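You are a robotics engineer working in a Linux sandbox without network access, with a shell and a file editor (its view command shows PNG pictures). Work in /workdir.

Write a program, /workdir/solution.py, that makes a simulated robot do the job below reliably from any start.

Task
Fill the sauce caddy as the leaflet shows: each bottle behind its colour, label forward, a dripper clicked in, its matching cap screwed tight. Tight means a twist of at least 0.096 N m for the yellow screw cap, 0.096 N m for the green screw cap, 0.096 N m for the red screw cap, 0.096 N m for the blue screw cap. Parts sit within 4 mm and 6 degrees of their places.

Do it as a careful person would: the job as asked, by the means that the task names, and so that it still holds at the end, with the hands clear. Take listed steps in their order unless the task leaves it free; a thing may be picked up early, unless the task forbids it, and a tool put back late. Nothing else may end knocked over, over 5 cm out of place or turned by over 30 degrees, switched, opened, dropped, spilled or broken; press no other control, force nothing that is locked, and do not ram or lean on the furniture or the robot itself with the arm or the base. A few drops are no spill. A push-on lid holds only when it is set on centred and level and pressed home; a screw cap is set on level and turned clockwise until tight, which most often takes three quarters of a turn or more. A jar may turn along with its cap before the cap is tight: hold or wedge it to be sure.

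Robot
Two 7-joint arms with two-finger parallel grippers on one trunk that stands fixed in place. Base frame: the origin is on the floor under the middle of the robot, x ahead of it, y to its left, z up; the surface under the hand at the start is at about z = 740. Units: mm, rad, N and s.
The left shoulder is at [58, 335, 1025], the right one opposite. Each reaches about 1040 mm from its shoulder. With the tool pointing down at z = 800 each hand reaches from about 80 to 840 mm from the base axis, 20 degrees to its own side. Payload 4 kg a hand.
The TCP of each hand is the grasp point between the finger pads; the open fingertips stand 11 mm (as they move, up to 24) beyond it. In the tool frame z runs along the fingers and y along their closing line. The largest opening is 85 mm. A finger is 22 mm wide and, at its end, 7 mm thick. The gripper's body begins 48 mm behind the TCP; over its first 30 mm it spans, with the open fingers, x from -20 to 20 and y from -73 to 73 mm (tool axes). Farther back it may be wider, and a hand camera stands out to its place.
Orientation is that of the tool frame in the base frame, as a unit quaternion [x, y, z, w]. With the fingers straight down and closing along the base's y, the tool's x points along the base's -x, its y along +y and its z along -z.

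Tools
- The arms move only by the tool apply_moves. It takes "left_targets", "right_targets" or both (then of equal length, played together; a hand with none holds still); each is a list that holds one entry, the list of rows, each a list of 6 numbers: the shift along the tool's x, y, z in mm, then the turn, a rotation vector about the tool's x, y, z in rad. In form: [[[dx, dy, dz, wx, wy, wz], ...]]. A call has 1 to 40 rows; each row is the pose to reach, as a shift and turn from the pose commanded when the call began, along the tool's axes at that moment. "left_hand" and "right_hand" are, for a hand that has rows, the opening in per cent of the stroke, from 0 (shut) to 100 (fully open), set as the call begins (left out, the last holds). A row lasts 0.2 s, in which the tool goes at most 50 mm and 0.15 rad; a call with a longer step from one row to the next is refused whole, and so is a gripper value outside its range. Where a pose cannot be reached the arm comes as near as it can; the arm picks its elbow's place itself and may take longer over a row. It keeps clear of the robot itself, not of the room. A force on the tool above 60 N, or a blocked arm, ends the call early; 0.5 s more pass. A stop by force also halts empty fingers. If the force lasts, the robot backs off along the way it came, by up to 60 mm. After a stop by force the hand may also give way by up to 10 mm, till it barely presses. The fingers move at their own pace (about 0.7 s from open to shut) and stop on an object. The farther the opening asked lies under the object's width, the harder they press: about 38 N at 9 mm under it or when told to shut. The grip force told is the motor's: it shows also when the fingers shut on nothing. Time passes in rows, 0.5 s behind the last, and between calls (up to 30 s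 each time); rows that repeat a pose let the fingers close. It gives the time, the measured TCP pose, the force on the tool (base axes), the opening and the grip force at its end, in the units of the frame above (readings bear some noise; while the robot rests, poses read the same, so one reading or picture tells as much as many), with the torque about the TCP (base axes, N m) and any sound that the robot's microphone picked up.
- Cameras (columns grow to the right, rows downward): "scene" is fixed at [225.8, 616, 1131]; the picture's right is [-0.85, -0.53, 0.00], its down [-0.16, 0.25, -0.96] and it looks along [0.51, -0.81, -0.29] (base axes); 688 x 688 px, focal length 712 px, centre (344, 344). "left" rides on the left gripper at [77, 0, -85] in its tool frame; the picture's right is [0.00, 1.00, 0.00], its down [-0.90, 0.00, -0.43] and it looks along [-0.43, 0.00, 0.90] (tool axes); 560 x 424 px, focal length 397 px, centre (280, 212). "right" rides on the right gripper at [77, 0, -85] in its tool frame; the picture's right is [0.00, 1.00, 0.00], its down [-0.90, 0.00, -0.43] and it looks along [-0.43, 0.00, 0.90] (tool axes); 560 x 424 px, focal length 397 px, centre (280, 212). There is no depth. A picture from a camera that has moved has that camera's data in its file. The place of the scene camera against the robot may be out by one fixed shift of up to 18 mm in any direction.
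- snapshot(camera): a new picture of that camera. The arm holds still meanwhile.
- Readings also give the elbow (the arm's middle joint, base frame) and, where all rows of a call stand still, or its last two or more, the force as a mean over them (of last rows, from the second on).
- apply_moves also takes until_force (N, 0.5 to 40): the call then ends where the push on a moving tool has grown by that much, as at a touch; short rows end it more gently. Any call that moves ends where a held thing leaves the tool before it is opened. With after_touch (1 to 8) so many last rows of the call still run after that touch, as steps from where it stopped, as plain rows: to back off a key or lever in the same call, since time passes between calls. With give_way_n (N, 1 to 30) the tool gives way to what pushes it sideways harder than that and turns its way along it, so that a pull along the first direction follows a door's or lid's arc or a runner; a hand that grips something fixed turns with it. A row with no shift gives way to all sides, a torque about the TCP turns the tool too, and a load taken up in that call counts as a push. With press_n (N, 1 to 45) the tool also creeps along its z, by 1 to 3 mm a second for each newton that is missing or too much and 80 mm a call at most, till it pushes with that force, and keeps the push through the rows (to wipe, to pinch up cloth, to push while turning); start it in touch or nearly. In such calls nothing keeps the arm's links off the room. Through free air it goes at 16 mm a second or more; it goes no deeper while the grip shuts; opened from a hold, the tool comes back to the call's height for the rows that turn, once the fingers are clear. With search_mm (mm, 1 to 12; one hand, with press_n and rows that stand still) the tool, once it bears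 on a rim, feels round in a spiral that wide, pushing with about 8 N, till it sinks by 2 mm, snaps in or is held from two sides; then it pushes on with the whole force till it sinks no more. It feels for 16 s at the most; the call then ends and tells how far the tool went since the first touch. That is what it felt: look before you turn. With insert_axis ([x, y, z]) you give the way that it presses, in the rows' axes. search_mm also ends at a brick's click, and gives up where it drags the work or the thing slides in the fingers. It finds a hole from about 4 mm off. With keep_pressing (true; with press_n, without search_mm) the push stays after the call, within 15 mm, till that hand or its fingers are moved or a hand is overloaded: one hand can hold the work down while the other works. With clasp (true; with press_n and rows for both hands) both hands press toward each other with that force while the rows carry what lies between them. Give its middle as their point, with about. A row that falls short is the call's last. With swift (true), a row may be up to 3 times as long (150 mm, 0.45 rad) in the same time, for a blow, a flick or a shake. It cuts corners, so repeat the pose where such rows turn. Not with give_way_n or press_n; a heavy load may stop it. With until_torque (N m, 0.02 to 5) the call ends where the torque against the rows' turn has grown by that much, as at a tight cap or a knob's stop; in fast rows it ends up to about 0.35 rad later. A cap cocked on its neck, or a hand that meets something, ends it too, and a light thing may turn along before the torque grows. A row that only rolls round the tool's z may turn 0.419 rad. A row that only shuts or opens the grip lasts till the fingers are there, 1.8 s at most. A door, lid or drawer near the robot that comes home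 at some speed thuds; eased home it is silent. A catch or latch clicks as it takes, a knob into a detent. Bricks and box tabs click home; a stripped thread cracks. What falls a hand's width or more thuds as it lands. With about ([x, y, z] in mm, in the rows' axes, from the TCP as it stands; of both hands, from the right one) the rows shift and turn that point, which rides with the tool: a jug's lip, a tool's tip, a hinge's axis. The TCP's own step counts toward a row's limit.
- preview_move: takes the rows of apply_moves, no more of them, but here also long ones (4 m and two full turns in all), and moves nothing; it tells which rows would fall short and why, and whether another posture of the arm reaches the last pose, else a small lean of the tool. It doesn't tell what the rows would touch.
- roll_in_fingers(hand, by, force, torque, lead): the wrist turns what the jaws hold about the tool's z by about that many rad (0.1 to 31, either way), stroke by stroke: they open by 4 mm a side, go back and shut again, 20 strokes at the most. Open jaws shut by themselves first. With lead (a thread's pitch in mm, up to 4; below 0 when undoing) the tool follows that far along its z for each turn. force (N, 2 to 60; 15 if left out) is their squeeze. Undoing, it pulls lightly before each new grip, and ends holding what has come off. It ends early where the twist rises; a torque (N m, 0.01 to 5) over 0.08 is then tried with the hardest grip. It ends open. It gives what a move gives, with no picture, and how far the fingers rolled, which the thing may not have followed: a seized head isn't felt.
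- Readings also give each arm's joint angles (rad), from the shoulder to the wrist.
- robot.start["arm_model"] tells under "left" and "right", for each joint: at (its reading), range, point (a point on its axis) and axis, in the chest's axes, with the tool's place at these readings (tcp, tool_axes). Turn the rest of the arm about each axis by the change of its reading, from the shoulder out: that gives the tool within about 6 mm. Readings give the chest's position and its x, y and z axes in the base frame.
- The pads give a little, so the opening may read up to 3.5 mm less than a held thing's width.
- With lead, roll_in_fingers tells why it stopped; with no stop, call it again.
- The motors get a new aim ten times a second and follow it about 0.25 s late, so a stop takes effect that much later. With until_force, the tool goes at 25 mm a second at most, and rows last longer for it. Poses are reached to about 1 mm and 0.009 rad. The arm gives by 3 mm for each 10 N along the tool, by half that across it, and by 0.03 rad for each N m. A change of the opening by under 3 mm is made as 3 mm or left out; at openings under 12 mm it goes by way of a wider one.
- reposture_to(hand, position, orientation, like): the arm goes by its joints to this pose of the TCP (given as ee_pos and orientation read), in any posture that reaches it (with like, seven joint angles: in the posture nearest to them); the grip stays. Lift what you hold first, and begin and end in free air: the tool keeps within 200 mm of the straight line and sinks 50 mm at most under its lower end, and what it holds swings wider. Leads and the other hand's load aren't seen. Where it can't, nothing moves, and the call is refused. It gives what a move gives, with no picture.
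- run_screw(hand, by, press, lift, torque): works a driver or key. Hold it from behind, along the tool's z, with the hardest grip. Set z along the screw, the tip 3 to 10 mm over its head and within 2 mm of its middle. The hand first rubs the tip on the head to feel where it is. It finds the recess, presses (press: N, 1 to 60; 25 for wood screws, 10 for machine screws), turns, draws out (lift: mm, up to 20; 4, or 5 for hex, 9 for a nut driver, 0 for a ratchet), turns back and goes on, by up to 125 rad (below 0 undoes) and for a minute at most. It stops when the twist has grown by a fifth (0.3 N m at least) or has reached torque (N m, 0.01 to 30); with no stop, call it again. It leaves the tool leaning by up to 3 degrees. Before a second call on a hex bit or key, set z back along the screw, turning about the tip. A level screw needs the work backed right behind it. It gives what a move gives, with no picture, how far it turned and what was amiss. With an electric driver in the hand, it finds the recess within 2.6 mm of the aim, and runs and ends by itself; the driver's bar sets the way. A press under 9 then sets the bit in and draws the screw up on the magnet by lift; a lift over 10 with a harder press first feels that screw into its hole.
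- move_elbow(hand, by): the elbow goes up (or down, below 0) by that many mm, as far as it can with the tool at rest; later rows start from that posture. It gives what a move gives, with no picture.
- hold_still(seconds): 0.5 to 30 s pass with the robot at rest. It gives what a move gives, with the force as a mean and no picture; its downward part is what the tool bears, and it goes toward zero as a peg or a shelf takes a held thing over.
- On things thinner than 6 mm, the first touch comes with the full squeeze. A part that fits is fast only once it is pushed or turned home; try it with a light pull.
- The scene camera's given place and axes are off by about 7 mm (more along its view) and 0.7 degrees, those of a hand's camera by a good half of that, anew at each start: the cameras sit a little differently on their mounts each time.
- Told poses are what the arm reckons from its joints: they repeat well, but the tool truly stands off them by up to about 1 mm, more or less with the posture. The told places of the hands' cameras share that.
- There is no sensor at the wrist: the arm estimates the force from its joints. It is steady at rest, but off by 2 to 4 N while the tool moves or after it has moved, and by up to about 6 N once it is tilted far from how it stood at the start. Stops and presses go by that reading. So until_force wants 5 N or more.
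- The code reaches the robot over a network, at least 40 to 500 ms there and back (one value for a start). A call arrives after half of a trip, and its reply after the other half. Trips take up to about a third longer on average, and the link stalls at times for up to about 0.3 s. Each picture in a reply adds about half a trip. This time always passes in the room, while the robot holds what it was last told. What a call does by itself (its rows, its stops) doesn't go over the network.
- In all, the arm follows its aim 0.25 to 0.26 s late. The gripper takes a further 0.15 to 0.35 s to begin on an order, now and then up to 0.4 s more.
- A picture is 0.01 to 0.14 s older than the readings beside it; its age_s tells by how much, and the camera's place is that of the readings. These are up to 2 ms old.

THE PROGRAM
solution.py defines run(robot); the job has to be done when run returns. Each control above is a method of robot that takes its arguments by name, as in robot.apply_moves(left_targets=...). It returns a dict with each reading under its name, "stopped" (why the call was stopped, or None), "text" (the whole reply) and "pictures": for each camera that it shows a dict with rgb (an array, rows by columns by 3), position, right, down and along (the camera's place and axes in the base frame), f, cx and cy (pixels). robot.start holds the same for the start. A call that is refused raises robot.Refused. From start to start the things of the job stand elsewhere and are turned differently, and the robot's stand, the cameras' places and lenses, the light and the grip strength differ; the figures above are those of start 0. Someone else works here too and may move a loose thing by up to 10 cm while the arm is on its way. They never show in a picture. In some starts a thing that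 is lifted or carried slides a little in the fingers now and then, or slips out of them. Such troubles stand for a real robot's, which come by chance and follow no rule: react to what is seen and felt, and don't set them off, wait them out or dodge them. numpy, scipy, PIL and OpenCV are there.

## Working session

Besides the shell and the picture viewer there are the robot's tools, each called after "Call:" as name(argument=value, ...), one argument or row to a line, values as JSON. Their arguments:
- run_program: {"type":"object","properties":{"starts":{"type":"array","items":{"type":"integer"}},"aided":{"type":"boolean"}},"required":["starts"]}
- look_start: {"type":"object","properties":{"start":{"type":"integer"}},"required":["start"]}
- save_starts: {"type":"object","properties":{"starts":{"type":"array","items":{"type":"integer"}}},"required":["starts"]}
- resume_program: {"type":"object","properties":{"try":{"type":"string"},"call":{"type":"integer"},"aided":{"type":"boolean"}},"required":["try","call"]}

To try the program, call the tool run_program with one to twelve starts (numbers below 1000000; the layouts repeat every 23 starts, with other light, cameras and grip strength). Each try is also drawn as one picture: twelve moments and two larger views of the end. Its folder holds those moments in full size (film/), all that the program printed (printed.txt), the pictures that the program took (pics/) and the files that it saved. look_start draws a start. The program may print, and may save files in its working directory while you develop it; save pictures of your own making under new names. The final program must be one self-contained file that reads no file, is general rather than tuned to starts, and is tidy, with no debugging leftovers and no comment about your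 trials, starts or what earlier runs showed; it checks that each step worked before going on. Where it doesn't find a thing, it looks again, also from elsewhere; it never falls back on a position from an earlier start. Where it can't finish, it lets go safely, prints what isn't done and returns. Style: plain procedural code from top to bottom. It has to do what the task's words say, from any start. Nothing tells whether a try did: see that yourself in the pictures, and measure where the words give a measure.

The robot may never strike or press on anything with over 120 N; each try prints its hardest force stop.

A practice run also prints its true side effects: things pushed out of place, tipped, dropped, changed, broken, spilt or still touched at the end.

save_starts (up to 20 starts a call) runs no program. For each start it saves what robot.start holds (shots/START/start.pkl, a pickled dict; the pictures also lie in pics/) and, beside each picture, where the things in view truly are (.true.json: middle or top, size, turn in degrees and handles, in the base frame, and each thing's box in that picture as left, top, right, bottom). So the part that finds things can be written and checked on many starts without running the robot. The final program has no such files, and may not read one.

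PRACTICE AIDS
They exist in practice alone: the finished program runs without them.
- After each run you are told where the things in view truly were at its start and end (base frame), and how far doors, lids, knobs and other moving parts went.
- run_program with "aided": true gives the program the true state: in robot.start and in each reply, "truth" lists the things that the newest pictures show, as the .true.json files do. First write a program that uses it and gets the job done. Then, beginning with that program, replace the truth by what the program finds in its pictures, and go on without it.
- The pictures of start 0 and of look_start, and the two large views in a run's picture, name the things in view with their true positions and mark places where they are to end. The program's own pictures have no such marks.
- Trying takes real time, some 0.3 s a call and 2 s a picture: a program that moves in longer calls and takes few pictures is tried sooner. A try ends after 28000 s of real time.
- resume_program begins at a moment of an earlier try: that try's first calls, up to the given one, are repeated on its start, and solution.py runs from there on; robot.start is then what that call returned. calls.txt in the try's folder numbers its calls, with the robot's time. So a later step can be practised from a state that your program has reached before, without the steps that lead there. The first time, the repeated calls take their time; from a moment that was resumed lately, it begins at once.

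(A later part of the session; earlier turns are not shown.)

Call:
run_program(
  starts=[0],
  aided=true,
)

```text
start 0: the program ran to its end; ended at 22 s after 19 calls; force stops 0; side effects: none; picture: runs/004_start0/film.png
truly, at the start (base frame, mm): sauce caddy middle [804.0, 36.0, 758.0], turned -92.0 degrees; yellow-label bottle middle [731.0, -277.0, 798.0], turned -76.0 degrees; green-label bottle middle [642.0, -189.0, 798.0], turned -106.0 degrees; red-label bottle middle [758.0, -201.0, 798.0], turned -66.0 degrees; blue-label bottle middle [663.0, -316.0, 798.0], turned -108.0 degrees; white dripper middle [640.0, 30.0, 760.0], turned 17.0 degrees; yellow screw cap middle [572.0, 40.0, 757.0], turned 6.0 degrees; white dripper middle [654.0, -16.0, 760.0], turned 17.0 degrees; green screw cap middle [564.0, -133.0, 757.0], turned 11.0 degrees; white dripper middle [668.0, -62.0, 760.0], turned 17.0 degrees; red screw cap middle [565.0, 122.0, 757.0], turned 18.0 degrees; white dripper middle [682.0, -108.0, 760.0], turned 17.0 degrees; blue screw cap middle [694.0, 126.0, 757.0], turned -4.0 degrees; dripper stand middle [661.0, -39.0, 748.0], turned -73.0 degrees
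truly, at the end (base frame, mm): sauce caddy middle [804.0, 36.0, 758.0], turned -92.0 degrees; yellow-label bottle middle [731.0, -277.0, 798.0], turned -76.0 degrees; green-label bottle middle [642.0, -189.0, 798.0], turned -106.0 degrees; red-label bottle middle [758.0, -201.0, 798.0], turned -66.0 degrees; blue-label bottle middle [663.0, -316.0, 798.0], turned -108.0 degrees; white dripper middle [640.0, 30.0, 760.0], turned 17.0 degrees; yellow screw cap middle [572.0, 40.0, 757.0], turned 6.0 degrees; white dripper middle [654.0, -16.0, 760.0], turned 17.0 degrees; green screw cap middle [564.0, -133.0, 757.0], turned 11.0 degrees; white dripper middle [668.0, -62.0, 760.0], turned 17.0 degrees; red screw cap middle [565.0, 122.0, 757.0], turned 18.0 degrees; white dripper middle [682.0, -108.0, 760.0], turned 17.0 degrees; blue screw cap middle [694.0, 126.0, 757.0], turned -4.0 degrees; dripper stand middle [661.0, -39.0, 748.0], turned -73.0 degrees
0, 'foot_top_z': [740.0, 756.0]}]
go right [ 600    0 1020] -> [600.4, 0.6, 1019.3] [0.001, 1.0, -0.002, -0.002] None [-2.4, -0.5, 0.4] 85.1 1.6 []
clock: 1.6
left_ee_pos: [493.1, 229.3, 1019.5]
left_orientation: [0.0, 1.0, 0.001, 0.001]
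left_ft_force: [-0.4, 0.0, -0.3]
left_ft_torque: [-0.03, -0.13, 0.05]
left_gripper_width: 85.1
left_finger_force: 0.1
left_joint angles: [-0.483, 0.648, -1.257, 1.492, 0.62, 1.447, 2.353]
left_elbow: [276.2, 453.9, 1364.1]
right_ee_pos: [600.4, 0.6, 1019.3]
right_orientation: [0.001, 1.0, -0.002, -0.002]
right_ft_force: [-2.4, -0.5, 0.4]
right_ft_torque: [0.11, -0.54, 0.03]
right_gripper_width: 85.1
right_finger_force: 0.0
right_joint angles: [0.387, 0.935, -0.658, 0.572, 0.522, 1.73, 2.41]
right_elbow: [374.1, -209.0, 1277.9]
right joints allow a turn about the tool's z of: [5.76, -0.698]
chest position: [-0.1, -0.1, 1024.8]
chest axes: [[1.0, 0.0, 0.0], [0.0, 1.0, 0.0], [0.0, 0.0, 1.0]]
dict_keys(['stopped', 'text', 'clock', 'left_ee_pos', 'left_orientation', 'left_ft_force', 'left_ft_torque', 'left_gripper_width', 'left_finger_force', 'left_joint angles', 'left_elbow', 'right_ee_pos', 'right_orientation', 'right_ft_force', 'right_ft_torque', 'right_gripper_width', 'right_finger_force', 'right_joint angles', 'right_elbow', "right joints allow a turn about the tool's z of", 'chest position', 'chest axes', 'truth', 'pictures'])
go right [ 780   20 1000] -> [779.9, 19.5, 1002.0] [0.002, 0.976, 0.002, 0.218] None [-1.8, 2.8, 0.1] 85.1 4.0 []
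go right [780  20 900] -> [779.4, 18.5, 993.0] [-0.002, 0.979, 0.003, 0.203] None [-1.4, 0.0, 2.4] 85.1 5.3 []
go right [654 -16 800] -> [652.7, -15.5, 800.1] [0.0, 1.0, 0.001, 0.001] None [-0.6, 1.2, 0.0] 85.1 7.7 []
go right [654 -16 920] -> [654.2, -15.6, 918.9] [0.0, 1.0, -0.001, -0.001] None [0.5, 0.7, -0.3] 85.1 9.7 []
go right [ 642 -189  900] -> [642.2, -187.4, 900.3] [0.141, 0.99, 0.001, -0.001] None [0.9, -0.5, -2.0] 85.1 11.8 []
go right [ 640 -250  980] -> [639.9, -250.5, 980.3] [0.0, 1.0, -0.001, -0.001] None [0.9, 2.1, 0.8] 85.1 14.0 []
go right [ 560 -189  900] -> [560.7, -189.2, 900.1] [0.0, 0.965, 0.0, 0.262] None [0.0, 1.4, -0.1] 85.1 16.0 []
go right [560 -30 880] -> [558.7, -31.3, 879.1] [0.0, 0.94, 0.0, 0.341] None [-1.0, 2.7, 0.0] 85.1 18.2 []
go right [600 -16 820] -> [600.1, -14.8, 820.0] [0.0, 0.925, -0.001, 0.381] None [0.8, 1.5, -1.1] 85.1 19.4 []
go right [ 560 -100  980] -> [559.6, -100.5, 980.4] [-0.002, 1.0, 0.002, 0.003] None [-1.8, 0.7, 0.5] 85.1 21.9 []
```

```bash
cd /workdir; ls runs/004_start0 runs/004_start0/pics; cat runs/004_start0/calls.txt | head -5; cd runs/004_start0; python3 -c "
import cv2,numpy as np,glob
f=lambda n:cv2.imread(glob.glob('**/'+n+'.png',recursive=True)[0])
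cv2.imwrite('/workdir/tmp/a.png',np.vstack([np.hstack([f('a0'),f('a1'),f('a2')]),np.hstack([f('a3'),f('a4'),f('a5')]),np.hstack([f('a6'),f('a7'),f('a7')*0])]))
"
```

```text
runs/004_start0:
a0.pkl
a0.png
a1.pkl
a1.png
a2.pkl
a2.png
a3.pkl
a3.png
a4.pkl
a4.png
a5.pkl
a5.png
a6.pkl
a6.png
a7.pkl
a7.png
calls.txt
film
film.png
pics
printed.txt
solution.py

runs/004_start0/pics:
000_left.json
000_left.png
000_right.json
000_right.png
000_scene.json
000_scene.png
002_right.json
002_right.png
004_right.json
004_right.png
007_right.json
007_right.png
009_right.json
009_right.png
013_right.json
013_right.png
015_right.json
015_right.png
017_right.json
017_right.png
021_right.json
021_right.png
1 1.6 s apply_moves
2 1.7 s snapshot
3 4.0 s apply_moves
4 4.1 s snapshot
5 5.3 s apply_moves
```

View /workdir/tmp/a.png

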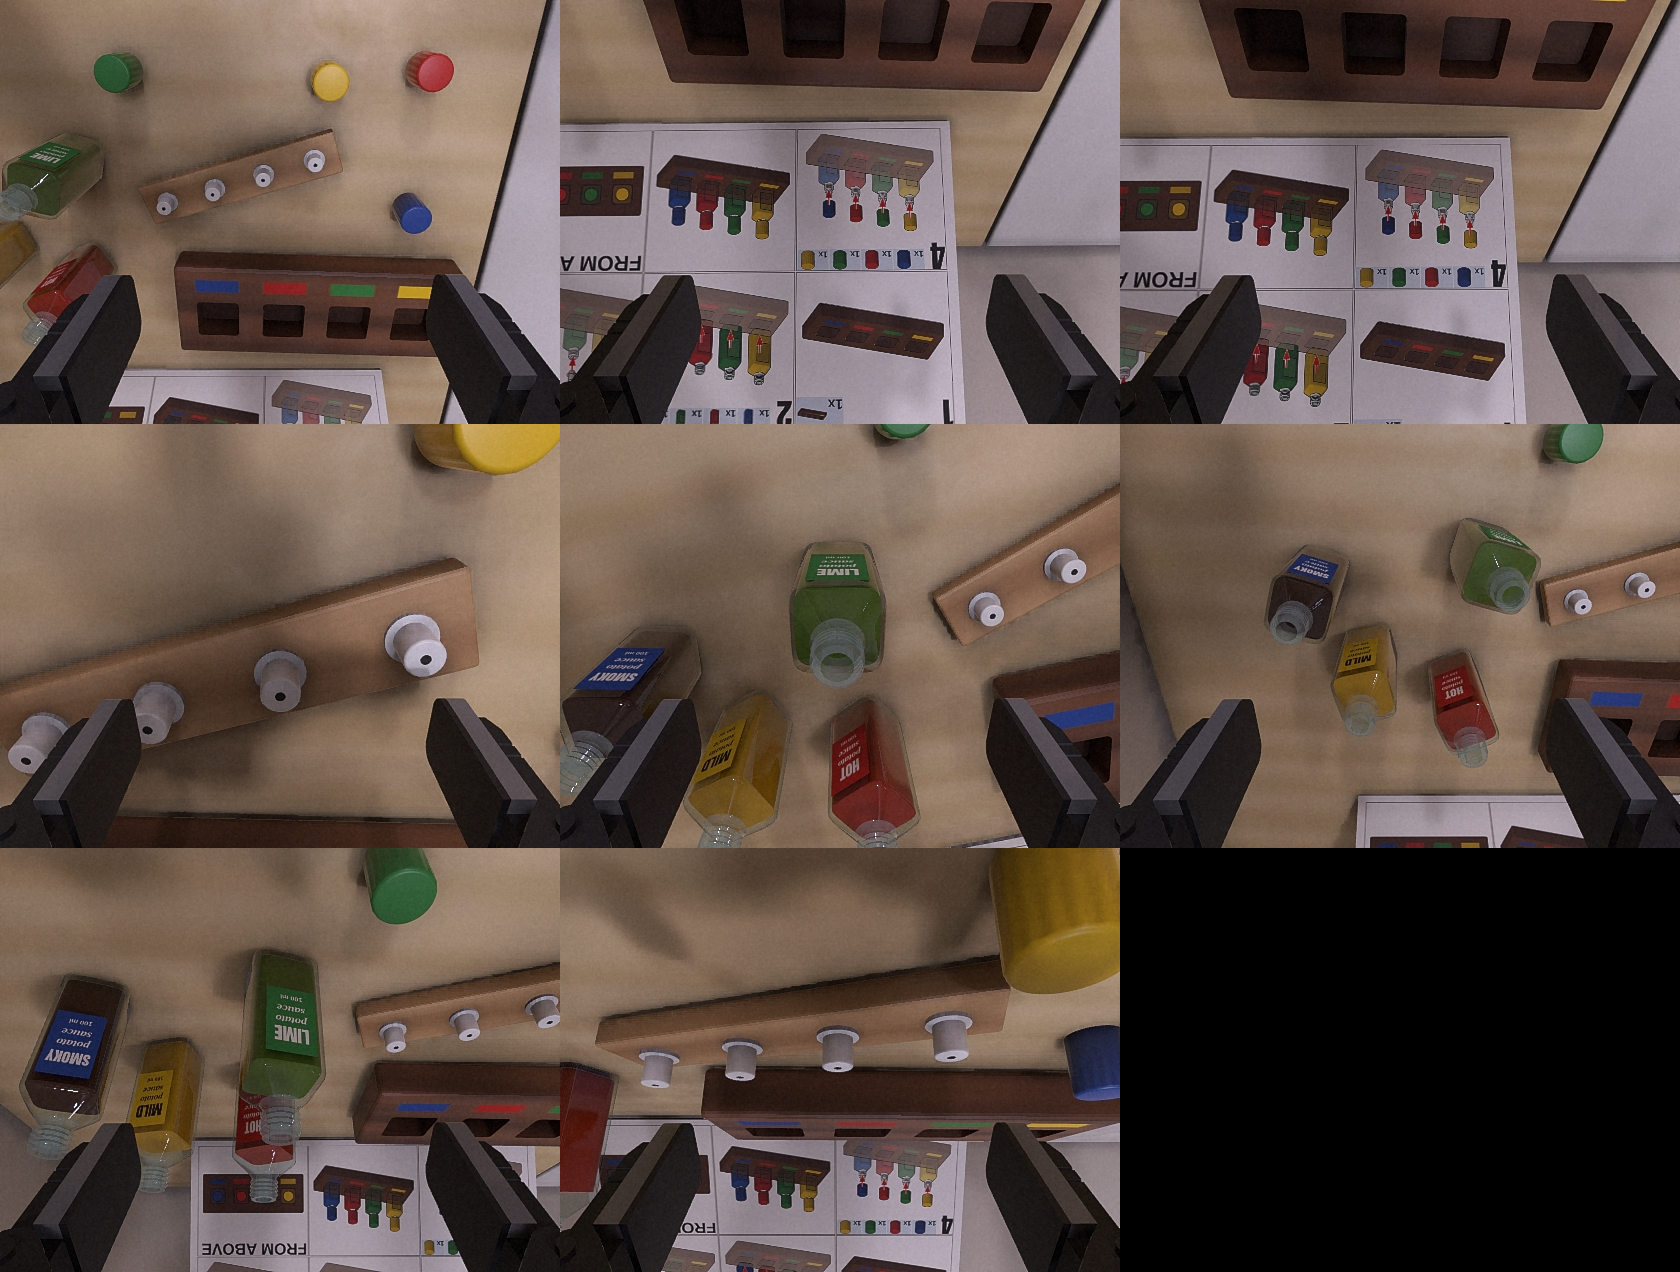

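```bash
cd /workdir; cat > dev/reach.py <<'E'
import json,numpy as np
def truth(s):
    T={}
    for c in('scene','right','left'):
        for t in json.load(open(f'shots/{s}/pics/000_{c}.true.json'))['things']:
            T[(t['name'],tuple(t['centre']))]=t
    return list(T.values())
if __name__=='__main__':
  for th in (35,40,45,50,55):
    print('pitch',th)
    out={}
    for s in range(23):
        c=[t for t in truth(s) if t['name']=='sauce caddy'][0]
        a=np.radians(c['yaw']+90);f=np.array([np.cos(a),np.sin(a)]);l=np.array([-f[1],f[0]])
        for i in range(4):
            p=np.array(c['centre'][:2])+13*f+(99-66*i)*l
            for h,sy in(('L',335),('R',-335)):
                ok=[]
                for y in range(-90,91):
                    b=a+np.radians(y);t=np.radians(th)
                    w=np.r_[p-310*np.sin(t)*np.array([np.cos(b),np.sin(b)]),885+310*np.cos(t)]
                    if np.linalg.norm(w-[58,sy,1025])<722: ok.append(y)
                out.setdefault((i,h),[]).append((min(ok),max(ok)) if ok else (99,-99))
    for k,v in out.items():
        v=np.array(v);print('  ',k,'worst',v[:,0].max(),v[:,1].min(),'median',np.median(v,0))
E
python3 dev/reach.py
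cat > dev/base.py <<'E'
import numpy as np, cv2, pickle, time
from scipy.spatial.transform import Rotation as Rot
np.set_printoptions(precision=2,suppress=True,linewidth=200)
FLIP=np.diag([1.,-1,-1])
S={}
def ori(yaw=0,pitch=0):
    return Rot.from_euler('z',yaw,degrees=True).as_matrix()@Rot.from_euler('y',-pitch,degrees=True).as_matrix()@FLIP
def pose(h):
    r=S['r'];return np.array(r[h+'_ee_pos']),Rot.from_quat(r[h+'_orientation']).as_matrix()
def cmd(h):
    return S.get(h) or pose(h)
def rep(tag,h,r,p=None,R=None):
    q,Q=pose(h)
    e='' if p is None else 'err %s %s'%(q-p,np.degrees(Rot.from_matrix(Q@R.T).as_rotvec()))
    extra=[l for l in r['text'].split('\n') if not l.startswith(('left','right','chest','clock','truth'))]
    print(tag,h[0],q,e,'F',r[h+'_ft_force'],'T',r[h+'_ft_torque'],'w',r[h+'_gripper_width'],r[h+'_finger_force'],'t',r['clock'],r['stopped'] or '',extra or '')
def path(robot,h,poses,hand=None,tag='go',**k):
    p0,R0=cmd(h)
    rows=[[float(x) for x in np.r_[R0.T@(np.array(p)-p0),Rot.from_matrix(R0.T@R).as_rotvec()]] for p,R in poses]
    if hand is not None:k[h+'_hand']=hand
    r=robot.apply_moves(**{h+'_targets':[rows]},**k);S['r']=r
    p,R=poses[-1];p=np.array(p,float)
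    S[h]=None if r['stopped'] or 'press_n' in k or np.linalg.norm(pose(h)[0]-p)>15 else (p,R)
    rep(tag,h,r,p,R)
    return r
def go(robot,h,p,R=None,hand=None,step=40,ang=.14,hold=0,**k):
    p0,R0=cmd(h);p=np.array(p,float)
    if R is None:R=R0
    w=Rot.from_matrix(R0.T@R).as_rotvec()
    n=int(max(1,np.ceil(np.linalg.norm(p-p0)/step),np.ceil(np.linalg.norm(w)/ang)))
    return path(robot,h,[(p0+(p-p0)*min(1,i/n),R0@Rot.from_rotvec(w*min(1,i/n)).as_matrix()) for i in range(1,n+1+hold)],hand,**k)
def grip(robot,h,mm,hold=4):
    return go(robot,h,*cmd(h),hand=float(np.clip(mm/85*100,0,100)),hold=hold,tag='grip')
def flip(robot,h):
    p,R=cmd(h)
    for k in range(2):
        p,R=cmd(h)
        path(robot,h,[(p,R@Rot.from_rotvec([0,0,np.pi/2*i/4]).as_matrix()) for i in range(1,5)],tag='flip')
def snap(robot,c,name):
    r=robot.snapshot(camera=c)
    pic=r['pictures'][c]
    pickle.dump(dict(r),open(name+'.pkl','wb'))
    cv2.imwrite(name+'.png',pic['rgb'][...,::-1])
    return r
def find(T,n): return [t for t in T if n in t['name']]
E
cat dev/base.py > solution.py; cat >> solution.py <<'E'
def run(robot):
    S['r']=robot.start
    h='right'
    r=go(robot,'left',pose('left')[0]+[0,60,0]);print([l for l in r['text'].split('\n') if 'allow' in l])
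    flip(robot,h);flip(robot,'left')
    for h in('left','right'):print(S['r'][h+'_joint angles'])
    h='right'
    k=0
    for p,y,t in [([600,-100,1050],0,20),([650,-20,950],0,30),([780,0,900],20,42),([790,-60,820],0,42),([700,-60,900],0,42),([654,-16,820],0,42),([654,-16,820],40,42),([654,-16,900],-30,42),([654,-16,900],-30,10),([642,-189,900],-16,42),([700,-250,950],0,42),([663,-316,900],-18,42),([731,-277,900],14,42),([758,-201,900],24,42),([640,-100,950],24,42),([564,-133,810],0,42)]:
        go(robot,h,p,ori(y,t),hold=1);print('   ',S['r'][h+'_joint angles'],S['r'][h+'_elbow'])
        snap(robot,h,'b%02d'%k);k+=1
    for i in range(3):
        go(robot,h,*cmd(h),hold=3)
    for d in ([.5,0,0],[.5,0,0],[0,1,0],[0,0,2],[-2,0,0],[10,0,0],[0,0,20]):
        go(robot,h,cmd(h)[0]+d)
    for w in (60,42,29,13,0):
        grip(robot,h,w);snap(robot,h,'w%02d'%w)
    snap(robot,'scene','sc')
E
```

```text
pitch 35
   (0, 'L') worst -64 39 median [-84.  50.]
   (0, 'R') worst 99 -99 median [ 2. 60.]
   (1, 'L') worst -66 24 median [-81.  40.]
   (1, 'R') worst 0 53 median [-16.  74.]
   (2, 'L') worst -63 7 median [-76.  26.]
   (2, 'R') worst -18 55 median [-31.  79.]
   (3, 'L') worst -56 -16 median [-67.  10.]
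   (3, 'R') worst -32 54 median [-42.  84.]
pitch 40
   (0, 'L') worst -67 41 median [-85.  52.]
   (0, 'R') worst 12 56 median [-6. 68.]
   (1, 'L') worst -69 27 median [-84.  42.]
   (1, 'R') worst -8 59 median [-21.  79.]
   (2, 'L') worst -68 12 median [-81.  30.]
   (2, 'R') worst -23 59 median [-34.  83.]
   (3, 'L') worst -63 -6 median [-73.  16.]
   (3, 'R') worst -35 58 median [-45.  87.]
pitch 45
   (0, 'L') worst -68 42 median [-86.  54.]
   (0, 'R') worst 4 62 median [-10.  75.]
   (1, 'L') worst -71 29 median [-86.  44.]
   (1, 'R') worst -12 63 median [-24.  81.]
   (2, 'L') worst -71 15 median [-83.  32.]
   (2, 'R') worst -26 63 median [-37.  85.]
   (3, 'L') worst -68 0 median [-78.  20.]
   (3, 'R') worst -37 61 median [-47.  88.]
pitch 50
   (0, 'L') worst -70 42 median [-86.  55.]
   (0, 'R') worst 0 65 median [-13.  79.]
   (1, 'L') worst -72 30 median [-87.  45.]
   (1, 'R') worst -15 66 median [-26.  83.]
   (2, 'L') worst -74 18 median [-85.  34.]
   (2, 'R') worst -28 65 median [-38.  87.]
   (3, 'L') worst -71 4 median [-81.  22.]
   (3, 'R') worst -39 63 median [-48.  89.]
pitch 55
   (0, 'L') worst -70 43 median [-86.  55.]
   (0, 'R') worst -3 68 median [-16.  82.]
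   (1, 'L') worst -73 31 median [-87.  45.]
   (1, 'R') worst -16 68 median [-27.  85.]
   (2, 'L') worst -75 19 median [-86.  35.]
   (2, 'R') worst -29 67 median [-39.  88.]
   (3, 'L') worst -74 6 median [-83.  24.]
   (3, 'R') worst -40 64 median [-49.  90.]
```

Call:
run_program(
  starts=[0],
  aided=true,
)

```text
start 0: the program ran to its end; ended at 56 s after 58 calls; force stops 0; side effects: none; picture: runs/005_start0/film.png
truly, at the start (base frame, mm): sauce caddy middle [804.0, 36.0, 758.0], turned -92.0 degrees; yellow-label bottle middle [731.0, -277.0, 798.0], turned -76.0 degrees; green-label bottle middle [642.0, -189.0, 798.0], turned -106.0 degrees; red-label bottle middle [758.0, -201.0, 798.0], turned -66.0 degrees; blue-label bottle middle [663.0, -316.0, 798.0], turned -108.0 degrees; white dripper middle [640.0, 30.0, 760.0], turned 17.0 degrees; yellow screw cap middle [572.0, 40.0, 757.0], turned 6.0 degrees; white dripper middle [654.0, -16.0, 760.0], turned 17.0 degrees; green screw cap middle [564.0, -133.0, 757.0], turned 11.0 degrees; white dripper middle [668.0, -62.0, 760.0], turned 17.0 degrees; red screw cap middle [565.0, 122.0, 757.0], turned 18.0 degrees; white dripper middle [682.0, -108.0, 760.0], turned 17.0 degrees; blue screw cap middle [694.0, 126.0, 757.0], turned -4.0 degrees; dripper stand middle [661.0, -39.0, 748.0], turned -73.0 degrees
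truly, at the end (base frame, mm): sauce caddy middle [804.0, 36.0, 758.0], turned -92.0 degrees; yellow-label bottle middle [731.0, -277.0, 798.0], turned -76.0 degrees; green-label bottle middle [642.0, -189.0, 798.0], turned -106.0 degrees; red-label bottle middle [758.0, -201.0, 798.0], turned -66.0 degrees; blue-label bottle middle [663.0, -316.0, 798.0], turned -108.0 degrees; white dripper middle [640.0, 30.0, 760.0], turned 17.0 degrees; yellow screw cap middle [572.0, 40.0, 757.0], turned 6.0 degrees; white dripper middle [654.0, -16.0, 760.0], turned 17.0 degrees; green screw cap middle [564.0, -133.0, 757.0], turned 11.0 degrees; white dripper middle [668.0, -62.0, 760.0], turned 17.0 degrees; red screw cap middle [565.0, 122.0, 757.0], turned 18.0 degrees; white dripper middle [682.0, -108.0, 760.0], turned 17.0 degrees; blue screw cap middle [694.0, 126.0, 757.0], turned -4.0 degrees; dripper stand middle [661.0, -39.0, 748.0], turned -73.0 degrees; sauce caddy leaflet middle [1011.0, -87.0, 873.0], turned -90.0 degrees; blue napkin middle [745.0, 530.0, 740.0], its own corners [[561.0, 719.0, 741.0], [559.0, 356.0, 741.0], [920.0, 347.0, 741.0], [922.0, 711.0, 741.0]], 100% lying open
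[-0.03, 0.16, -0.08] w 85.1 0.1 t 32.1  
    [0.702, 0.991, 1.148, 1.611, -1.752, 0.969, 1.47] [337.0, -107.9, 1249.9]
go r [ 639.7 -100.3  949.6] err [-0.3 -0.3 -0.4] [-0.07  0.08 -0.04] F [-2.3, 1.3, -1.1] T [-0.06, -0.4, -0.3] w 85.1 0.0 t 34.0  
    [1.133, 0.785, 1.269, 1.897, -1.651, 0.798, 1.374] [197.1, -61.1, 1318.0]
go r [ 563.8 -133.5  810. ] err [-0.2 -0.5  0. ] [-0.11  0.06 -0.04] F [0.0, 0.6, 1.0] T [0.03, 0.13, -0.06] w 85.1 0.0 t 35.8  
    [1.346, 1.101, 1.204, 2.196, -2.222, 0.6, 1.33] [153.0, 35.9, 1210.1]
go r [ 564.  -133.5  810.1] err [ 0.  -0.5  0.1] [-0.11  0.06 -0.04] F [-0.1, 1.0, 0.8] T [0.02, 0.1, -0.08] w 85.1 0.1 t 37.3  
go r [ 564.  -133.5  810.2] err [ 0.  -0.5  0.2] [-0.11  0.06 -0.04] F [-0.1, 1.1, 0.9] T [0.01, 0.09, -0.09] w 85.1 0.1 t 38.7  
go r [ 564.  -133.5  810.1] err [ 0.  -0.5  0.1] [-0.11  0.06 -0.04] F [-0.1, 0.9, 0.7] T [0.03, 0.1, -0.07] w 85.1 0.1 t 40.0  
go r [ 564.9 -132.9  810. ] err [0.4 0.1 0. ] [-0.11  0.06 -0.04] F [-1.6, 0.0, 1.0] T [0.07, -0.07, 0.01] w 85.1 0.2 t 40.8  
go r [ 564.9 -132.7  810.2] err [-0.1  0.3  0.2] [-0.11  0.06 -0.04] F [-1.4, 0.1, 1.0] T [0.06, -0.04, -0.01] w 85.1 0.0 t 41.5  
go r [ 565.6 -132.4  810. ] err [ 0.6 -0.4  0. ] [-0.04  0.06  0.11] F [-2.5, -0.1, 1.2] T [0.05, -0.13, 0.02] w 85.1 0.1 t 42.3  
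go r [ 565.1 -131.5  812.2] err [0.1 0.5 0.2] [-0.11  0.06 -0.04] F [-0.5, 0.9, 1.4] T [0.01, 0.12, -0.1] w 85.1 0.0 t 43.1  
go r [ 562.9 -131.6  812.4] err [-0.1  0.4  0.4] [-0.11  0.06 -0.04] F [-0.9, 2.0, 0.1] T [-0.14, -0.04, -0.18] w 85.1 0.0 t 43.8  
go r [ 573.2 -132.3  812.2] err [ 0.2 -0.3  0.2] [-0.11  0.06 -0.04] F [-0.2, 2.9, 0.3] T [-0.34, 0.1, -0.23] w 85.1 0.1 t 44.6  
go r [ 572.7 -132.3  832.1] err [-0.3 -0.3  0.1] [-0.04  0.06  0.11] F [-1.1, 2.6, -0.3] T [-0.22, -0.19, -0.33] w 85.1 0.1 t 45.4  
grip r [ 572.8 -132.4  831.8] err [-0.2 -0.4 -0.2] [-0.11  0.06 -0.04] F [-1.7, 2.3, -0.8] T [-0.16, -0.3, -0.29] w 60.5 0.1 t 47.5  
grip r [ 572.8 -132.4  831.8] err [-0.2 -0.4 -0.2] [-0.11  0.06 -0.04] F [-1.6, 2.3, -0.8] T [-0.18, -0.28, -0.3] w 42.0 0.0 t 49.8  
grip r [ 572.8 -132.4  831.8] err [-0.2 -0.4 -0.2] [-0.11  0.06 -0.04] F [-1.7, 2.4, -0.9] T [-0.18, -0.33, -0.31] w 29.1 0.1 t 51.8  
grip r [ 572.8 -132.4  831.8] err [-0.2 -0.4 -0.2] [-0.11  0.06 -0.04] F [-1.7, 2.4, -0.8] T [-0.21, -0.3, -0.29] w 13.2 0.2 t 53.9  
grip r [ 572.8 -132.4  831.8] err [-0.2 -0.4 -0.2] [-0.11  0.06 -0.04] F [-1.7, 2.4, -0.7] T [-0.17, -0.29, -0.3] w 0.0 28.8 t 56.0
```

```bash
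cd /workdir; head -38 runs/005_start0/printed.txt | cut -c1-200; cat > dev/m.py <<'E'
import cv2,numpy as np,sys
# usage: m.py out cols scale files...
out,cols,sc=sys.argv[1],int(sys.argv[2]),float(sys.argv[3])
ims=[cv2.imread(f) for f in sys.argv[4:]]
H=max(i.shape[0] for i in ims);W=max(i.shape[1] for i in ims)
T=[]
for f,i in zip(sys.argv[4:],ims):
    t=np.zeros((H,W,3),np.uint8);t[:i.shape[0],:i.shape[1]]=i
    t=cv2.resize(t,None,fx=sc,fy=sc,interpolation=cv2.INTER_AREA if sc<1 else cv2.INTER_CUBIC)
    cv2.putText(t,f.split('/')[-1][:-4],(3,12),0,.45,(255,255,255),1);T.append(t)
while len(T)%cols:T.append(T[0]*0)
cv2.imwrite(out,np.vstack([np.hstack(T[i:i+cols]) for i in range(0,len(T),cols)]))
E
cd runs/005_start0; python3 ../../dev/m.py /workdir/tmp/a.png 3 1 b00.png b01.png b02.png b03.png b05.png b09.png b12.png b15.png w00.png
```

```text
go l [ 493.3  289.5 1019.6] err [0.2 0.2 0.2] [-0.11 -0.11 -0.  ] F [-0.4, -1.4, 0.9] T [0.11, 0.02, -0.14] w 85.1 0.1 t 1.0  
["left joints allow a turn about the tool's z of: [1.047, -6.109]"]
flip r [ 515.  -171.4 1002.8] err [-0.3  0.5 -0.1] [ 0.    0.   -0.05] F [-0.2, 3.6, -0.9] T [-0.58, -0.13, 0.01] w 85.1 0.0 t 2.7  
flip r [ 515.3 -171.7 1003. ] err [0.  0.2 0.1] [-0.23  0.11 -0.23] F [-0.6, 1.2, 0.4] T [-0.2, -0.23, 0.06] w 85.1 0.1 t 4.5  
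flip l [ 493.   289.4 1019.3] err [-0.1  0.1 -0.1] [-0.03  0.28 27.23] F [-1.7, -1.0, -0.3] T [-0.05, -0.32, -0.13] w 85.1 0.3 t 6.0  
flip l [ 492.   288.7 1018.5] err [-1.1 -0.6 -0.9] [ -0.25  -0.48 117.23] F [-0.8, -1.6, 0.6] T [-0.04, -0.26, -0.04] w 85.1 0.1 t 6.8  
[-0.541, 1.208, -2.066, 1.538, 1.189, 2.047, 3.06]
[1.065, 0.829, 1.511, 1.447, -0.824, 1.613, 0.374]
go r [ 599.9  -99.5 1050.2] err [-0.1  0.5  0.2] [ 0.13  0.08 -0.09] F [-2.3, -0.8, 0.8] T [0.11, -0.38, -0.07] w 85.1 0.0 t 8.3  
    [1.192, 0.859, 1.595, 1.347, -0.951, 1.395, 0.223] [190.0, -35.0, 1295.2]
go r [650.  -19.8 949.9] err [ 0.   0.2 -0.1] [-0.25  0.09  0.05] F [-1.2, 1.4, 0.9] T [-0.14, -0.12, -0.05] w 85.1 0.0 t 10.0  
    [1.265, 1.089, 1.525, 1.417, -1.168, 1.086, 0.171] [184.2, 25.0, 1213.9]
go r [780.4  -0.3 899.6] err [ 0.4 -0.3 -0.4] [-0.11 -0.   -0.43] F [0.4, 1.1, -1.8] T [-0.03, -0.11, -0.19] w 85.1 0.0 t 11.7  
    [0.988, 1.161, 1.255, 1.297, -1.58, 0.812, 0.78] [282.1, -11.0, 1186.9]
go r [790.2 -59.6 819.8] err [ 0.2  0.4 -0.2] [-0.11  0.06 -0.04] F [0.2, 1.0, 2.8] T [-0.07, 0.28, -0.05] w 85.1 0.0 t 13.4  
    [1.012, 1.33, 1.29, 1.323, -1.525, 0.667, 0.391] [285.9, 12.8, 1119.0]
go r [699.4 -60.1 899.2] err [-0.6 -0.1 -0.8] [-0.11  0.06 -0.04] F [0.8, 2.0, 2.5] T [-0.09, 0.34, -0.14] w 85.1 0.0 t 15.1  
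    [1.232, 1.147, 1.391, 1.618, -1.464, 0.705, 0.476] [198.0, 31.0, 1191.8]
go r [653.9 -16.  819.6] err [-0.1  0.  -0.4] [-0.11  0.06 -0.04] F [0.6, 0.7, 0.3] T [-0.02, 0.24, -0.09] w 85.1 0.0 t 16.5  
    [1.351, 1.262, 1.3, 1.7, -1.606, 0.583, 0.469] [158.0, 61.1, 1147.1]
go r [654.  -16.2 820.1] err [ 0.  -0.2  0.1] [-0.02  0.11  0.07] F [0.0, -1.0, 1.3] T [0.03, -0.02, -0.11] w 85.1 0.0 t 18.7  
    [1.114, 1.316, 1.4, 1.801, -2.11, 1.255, 1.55] [250.0, 32.0, 1125.1]
go r [654.4 -16.  900.1] err [0.4 0.  0.1] [ 0.17  0.09 -0.12] F [-2.5, 1.7, 0.7] T [-0.02, -0.2, -0.01] w 85.1 0.1 t 21.9  
    [1.347, 1.407, 1.688, 1.286, -1.033, 1.115, -0.634] [163.9, 73.2, 1087.1]
go r [654.1 -16.3 900.3] err [ 0.1 -0.3  0.3] [-0.22 -0.16  0.08] F [0.4, 3.0, 0.1] T [-0.32, -0.1, -0.05] w 85.1 0.1 t 23.6  
    [0.96, 1.204, 1.442, 0.892, -1.105, 1.555, -0.585] [295.0, -12.0, 1170.0]
go r [ 642.3 -189.3  900.3] err [ 0.3 -0.3  0.3] [-0.12 -0.02 -0.06] F [-0.3, 1.9, 1.6] T [-0.14, 0.16, -0.17] w 85.1 0.0 t 25.7  
    [1.267, 1.1, 1.464, 1.902, -1.459, 0.641, 0.461] [183.9, 26.9, 1209.9]
go r [ 700.  -249.5  950.8] err [0.  0.5 0.8] [-0.   -0.09  0.  ] F [0.0, 2.5, 1.8] T [-0.17, 0.28, -0.3] w 85.1 0.0 t 27.4  
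    [0.929, 0.829, 1.264, 1.82, -1.55, 0.665, 1.063] [256.0, -84.1, 1305.1]
go r [ 663.2 -316.7  900.3] err [ 0.2 -0.7  0.3] [ 0.27  0.06 -0.02] F [-1.2, 3.7, 0.1] T [-0.27, -0.03, -0.38] w 85.1 0.1 t 28.9  
    [0.951, 0.92, 1.276, 1.962, -1.658, 0.525, 0.929] [265.1, -60.9, 1274.9]
go r [ 731.1 -277.1  900.2] err [ 0.1 -0.1  0.2] [-0.29  0.16  0.17] F [-0.2, 1.0, -1.3] T [0.11, -0.19, -0.19] w 85.1 0.0 t 30.6  
    [0.677, 0.949, 1.183, 1.761, -1.791, 0.927, 1.511] [335.0, -121.0, 1264.9]
go r [ 758.  -201.   899.8] err [ 0.   0.  -0.2] [-0.3   0.14 -0.12] F [1.3, 0.3, 1.0] T [-0.03, 0.16, -0.08] w 85.1 0.1 t 32.1  
    [0.702, 0.991, 1.148, 1.611, -1.752, 0.969, 1.47] [337.0, -107.9, 1249.9]
go r [ 639.7 -100.3  949.6] err [-0.3 -0.3 -0.4] [-0.07  0.08 -0.04] F [-2.3, 1.3, -1.1] T [-0.06, -0.4, -0.3] w 85.1 0.0 t 34.0  
    [1.133, 0.785, 1.269, 1.897, -1.651, 0.798, 1.374] [197.1, -61.1, 1318.0]
```

View /workdir/tmp/a.png

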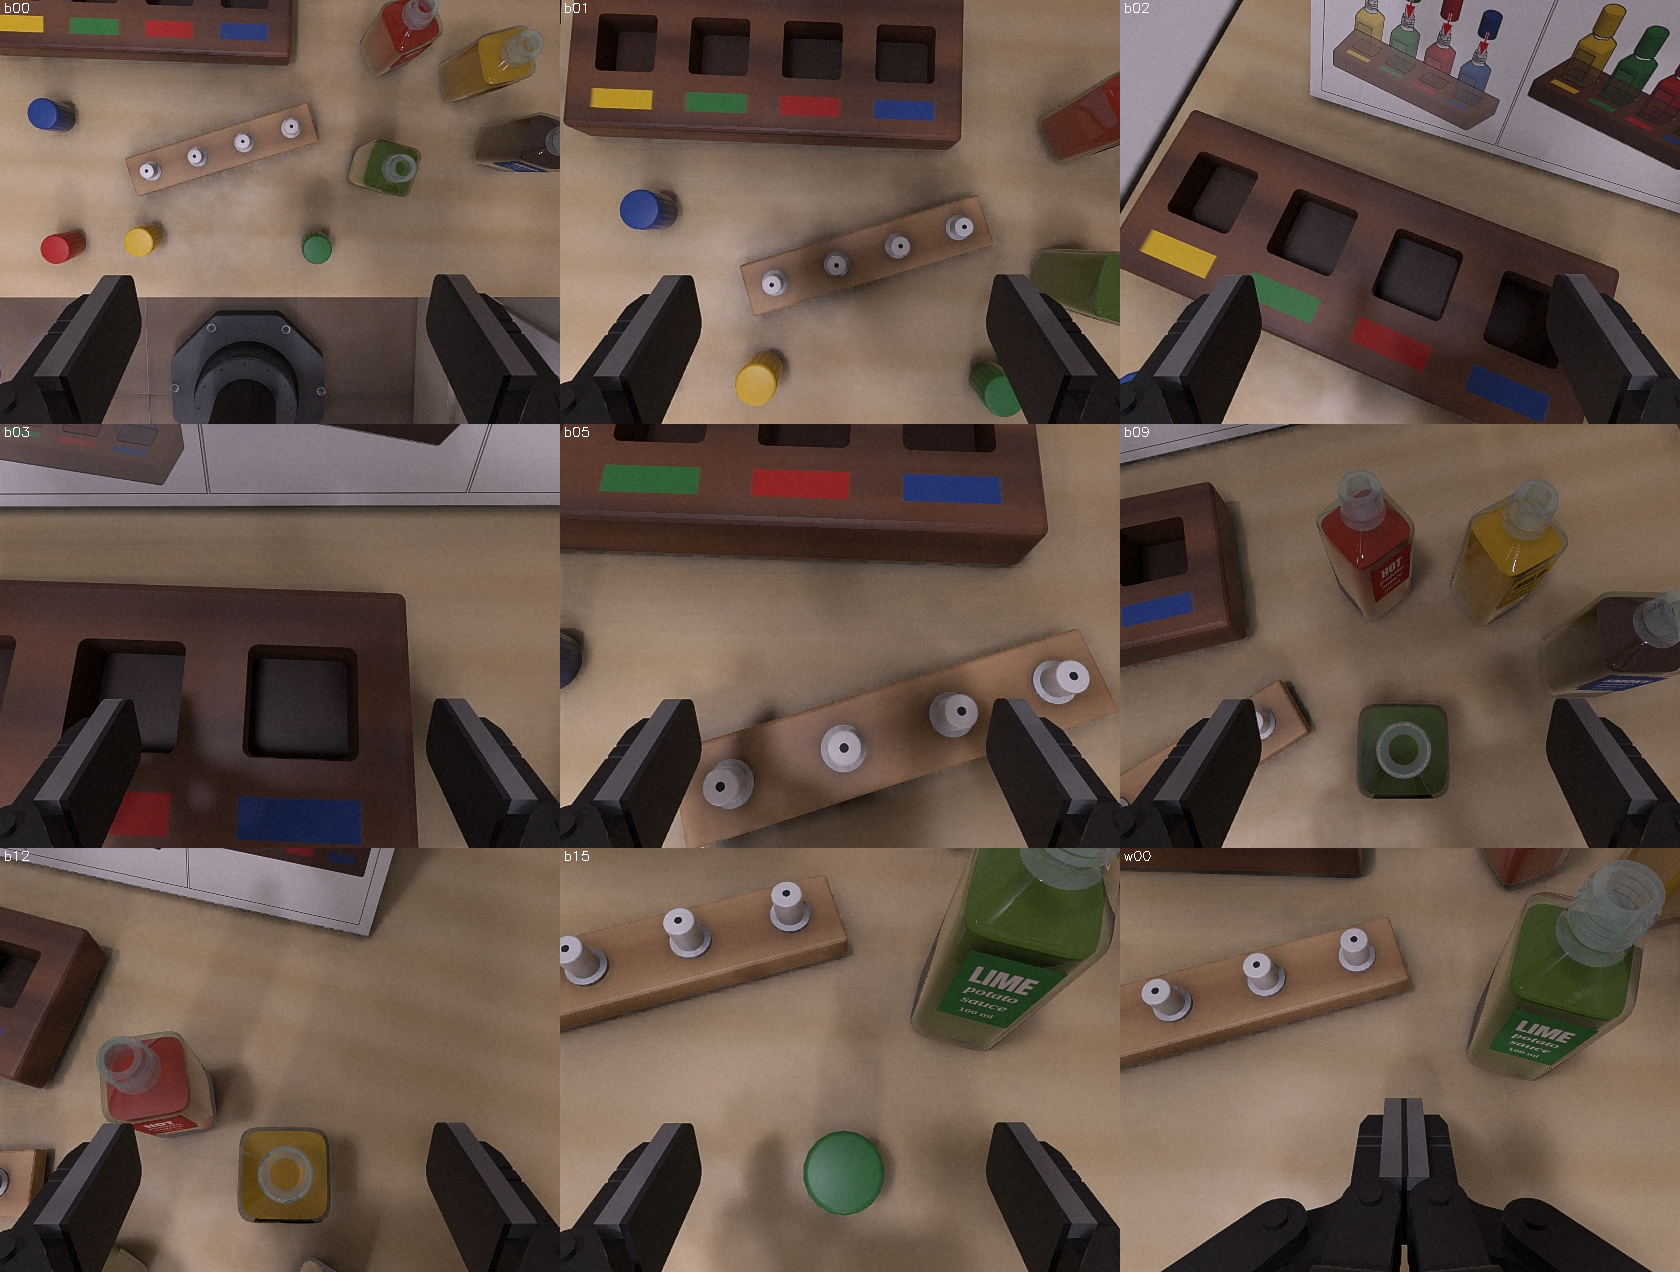

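```bash
cd /workdir; cat > dev/geo.py <<'E'
import numpy as np,cv2,pickle,glob
from scipy.spatial.transform import Rotation as Rot
from scipy.optimize import least_squares
from scipy import ndimage as ndi
np.set_printoptions(precision=2,suppress=True,linewidth=200)
def load(f,c=None):
    r=pickle.load(open(f,'rb'));p=r['pictures'];p=p[c] if c else list(p.values())[0]
    return r,p
def cam(p,cal):
    A=np.array([p['right'],p['down'],p['along']]).T
    u,_,v=np.linalg.svd(A);A=u@v
    return p['position']+A@cal[:3],A@Rot.from_rotvec(cal[3:6]).as_matrix(),p['f']*(1+(cal[6] if len(cal)>6 else 0)),np.array([p['cx'],p['cy']])-.5,(cal[7] if len(cal)>7 else 0)
def proj(c,X):
    q=(np.asarray(X,float)-c[0])@c[1];n=q[...,:2]/q[...,2:]
    n=n*(1+c[4]*(n**2).sum(-1,keepdims=True))
    return n*c[2]+c[3]
def back(c,uv,z):
    n=(np.asarray(uv,float)-c[3])/c[2];d=np.concatenate([n,np.ones(n.shape[:-1]+(1,))],-1)@c[1].T
    return c[0]+d*((z-c[0][2])/d[...,2:])
def hole(p,uv,r):
    g=p['rgb'].astype(float).mean(2);u,v=np.round(uv).astype(int);R=int(r*4)
    if not(R<u<559-R and R<v<423-R):return
    s=ndi.gaussian_filter(g,r*2)-ndi.gaussian_filter(g,r*.7);w=s[v-R:v+R+1,u-R:u+R+1]
    j,i=np.unravel_index(w.argmax(),w.shape)
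    if w.max()<15:return
    c=np.array([u-R+i,v-R+j],float)
    yy,xx=np.mgrid[:424,:560]
    for it in range(3):
        d=np.hypot(xx-c[0],yy-c[1]);m=d<r*1.5+1;bg=np.median(g[(d>r*1.5+1)&(d<r*1.5+3)])
        if bg<90:return
        wt=np.clip(.85*bg-g[m],0,.5*bg);c=np.array([xx[m]@wt,yy[m]@wt])/wt.sum()
    return c
if __name__=='__main__':
    D=np.array([[640,30,772],[654,-16,772],[668,-62,772],[682,-108,772.]])
    obs=[];cal=np.zeros(8)
    for f in sorted(glob.glob('runs/005_start0/[bw]*.pkl'))+sorted(glob.glob('runs/004_start0/a*.pkl')):
        r,p=load(f);c=cam(p,cal)
        for k in range(4):
            uv=proj(c,D[k]);dist=(D[k]-c[0])@c[1][:,2]
            h=hole(p,uv,max(2,1.7*397/dist)) if dist>0 else None
            if h is not None:obs.append((f,p,k,h))
    def res(x,n=8):
        cal=x[:8].copy();cal[n:]=0
        return np.concatenate([proj(cam(p,cal),x[8:].reshape(4,3)[k])-h for f,p,k,h in obs])
    for n in(6,7,8):
        s=least_squares(res,np.r_[cal,D.ravel()],loss='soft_l1',f_scale=.5,args=(n,),x_scale=np.r_[1,1,1,[.003]*5,[1]*12])
        print(n,s.x[:3],np.degrees(s.x[3:6]),s.x[6:8]*100,s.cost);print(s.x[8:].reshape(4,3).ravel())
        if n==6:
            np.save('tmp/cal0.npy',s.x[:6])
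            d={}
            for o,e in zip(obs,s.fun.reshape(-1,2)):d.setdefault(o[0][-7:-4],[]).append(e)
            for k,v in d.items():print(k,np.array(v).ravel())
E
python3 dev/geo.py
```

```text
6 [-0.99  1.92  3.63] [-0.42 -0.09  0.13] [-0.53 -2.27] 5.083726519674402
[ 641.41   30.12  774.28  655.23  -15.91  773.96  668.93  -61.86  773.94  682.72 -107.85  773.84]
b00 [ 0.14 -0.15  0.15 -0.28  0.27 -0.22  0.14 -0.22]
b01 [ 0.06 -0.21  0.06 -0.28  0.11 -0.32  0.02 -0.32]
b04 [ 0.21 -0.12  0.08 -0.23]
b05 [-0.03  0.03  0.16 -0.17  0.15 -0.17  0.01 -0.2 ]
b06 [-0.05  0.22 -0.16  0.09 -0.62  0.09]
b07 [ 0.26 -0.12  0.25 -0.47  0.29 -0.32  0.22 -0.33]
b08 [ 0.14 -0.34  0.17 -0.55  0.07 -0.3   0.01 -0.27]
b14 [ 0.02 -0.16  0.11 -0.11  0.05 -0.15  0.02 -0.22]
b15 [0.49 0.38 0.26 0.39]
w00 [-0.12  0.11 -0.23  0.09 -0.29  0.18]
w13 [-0.1   0.12 -0.22  0.13 -0.31  0.22]
w29 [-0.07  0.06 -0.2   0.07 -0.25  0.19]
w42 [-0.1   0.27 -0.24  0.27 -0.25  0.36]
w60 [-0.12  0.09 -0.24  0.09 -0.29  0.17]
/a0 [-0.28  0.32 -0.37  0.16 -0.46  0.07 -0.61  0.01]
/a3 [ 1.45 -0.14  0.39 -0.34 -0.05 -0.43 -0.59 -0.59]
/a4 [0.35 0.71 0.37 0.47]
/a5 [-0.26  0.72 -0.16  0.61]
/a6 [0.06 0.94 0.4  0.85 0.25 0.67]
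7 [-0.98  1.91  3.47] [-0.42 -0.09  0.13] [0.08 4.1 ] 5.070414261916486
[ 641.41   30.11  774.28  655.23  -15.91  773.97  668.94  -61.87  773.95  682.72 -107.85  773.85]
8 [-0.98  1.92  3.52] [-0.42 -0.09  0.13] [ 0.09 -0.11] 5.062900405175403
[ 641.42   30.11  774.28  655.23  -15.91  773.99  668.94  -61.87  773.94  682.71 -107.85  773.84]
```

```bash
cd /workdir; cat > dev/t1.py <<'E'
from geo import *
cal=np.load('tmp/cal0.npy')
def rect(f,ctr,yaw,z,w,h,s):
    r,p=load(f);c=cam(p,cal);a=np.radians(yaw);F=np.array([np.cos(a),np.sin(a),0]);L=np.array([-F[1],F[0],0])
    j,i=np.mgrid[:h*s,:w*s]
    X=np.r_[ctr,z]+((h*s/2-j)/s)[...,None]*F+((w*s/2-i)/s)[...,None]*L
    uv=proj(c,X).astype(np.float32)
    im=cv2.remap(p['rgb'],uv[...,0],uv[...,1],cv2.INTER_CUBIC)[...,::-1]
    im=(255*(im/255)**.6).astype(np.uint8).copy()
    for k in range(-w//2//10*10,w//2,10):
        x=int(w*s/2+k*s);cv2.line(im,(x,0),(x,8),(255,255,255));cv2.putText(im,str(k),(x-8,20),0,.3,(255,255,255))
    for k in range(-h//2//10*10,h//2,10):
        y=int(h*s/2-k*s);cv2.line(im,(0,y),(8,y),(255,255,255));cv2.putText(im,str(k),(10,y+3),0,.3,(255,255,255))
    return im
if __name__=='__main__':
    a=rect('runs/005_start0/b02.pkl',[805.2,36],-2,778,300,120,5)
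    b=[rect('runs/005_start0/b09.pkl',[643,-189],-16,858,50,50,10),rect('runs/005_start0/b05.pkl',[655.2,-16],0,774,50,50,10),rect('runs/005_start0/b15.pkl',[565,-133],0,776,50,50,10)]
    r,p=load('runs/004_start0/a7.pkl');c1=cv2.resize(p['rgb'][::-1,::-1,::-1][170:290,130:330],(750,450),interpolation=cv2.INTER_CUBIC)
    r,p=load('runs/005_start0/w00.pkl');c2=cv2.resize(p['rgb'][...,::-1][0:240,160:560],(750,450),interpolation=cv2.INTER_CUBIC)
    cv2.imwrite('tmp/a.png',np.vstack([a,np.hstack(b),np.hstack([c1,c2])]))
E
python3 dev/t1.py
```

```text
(no output)
```

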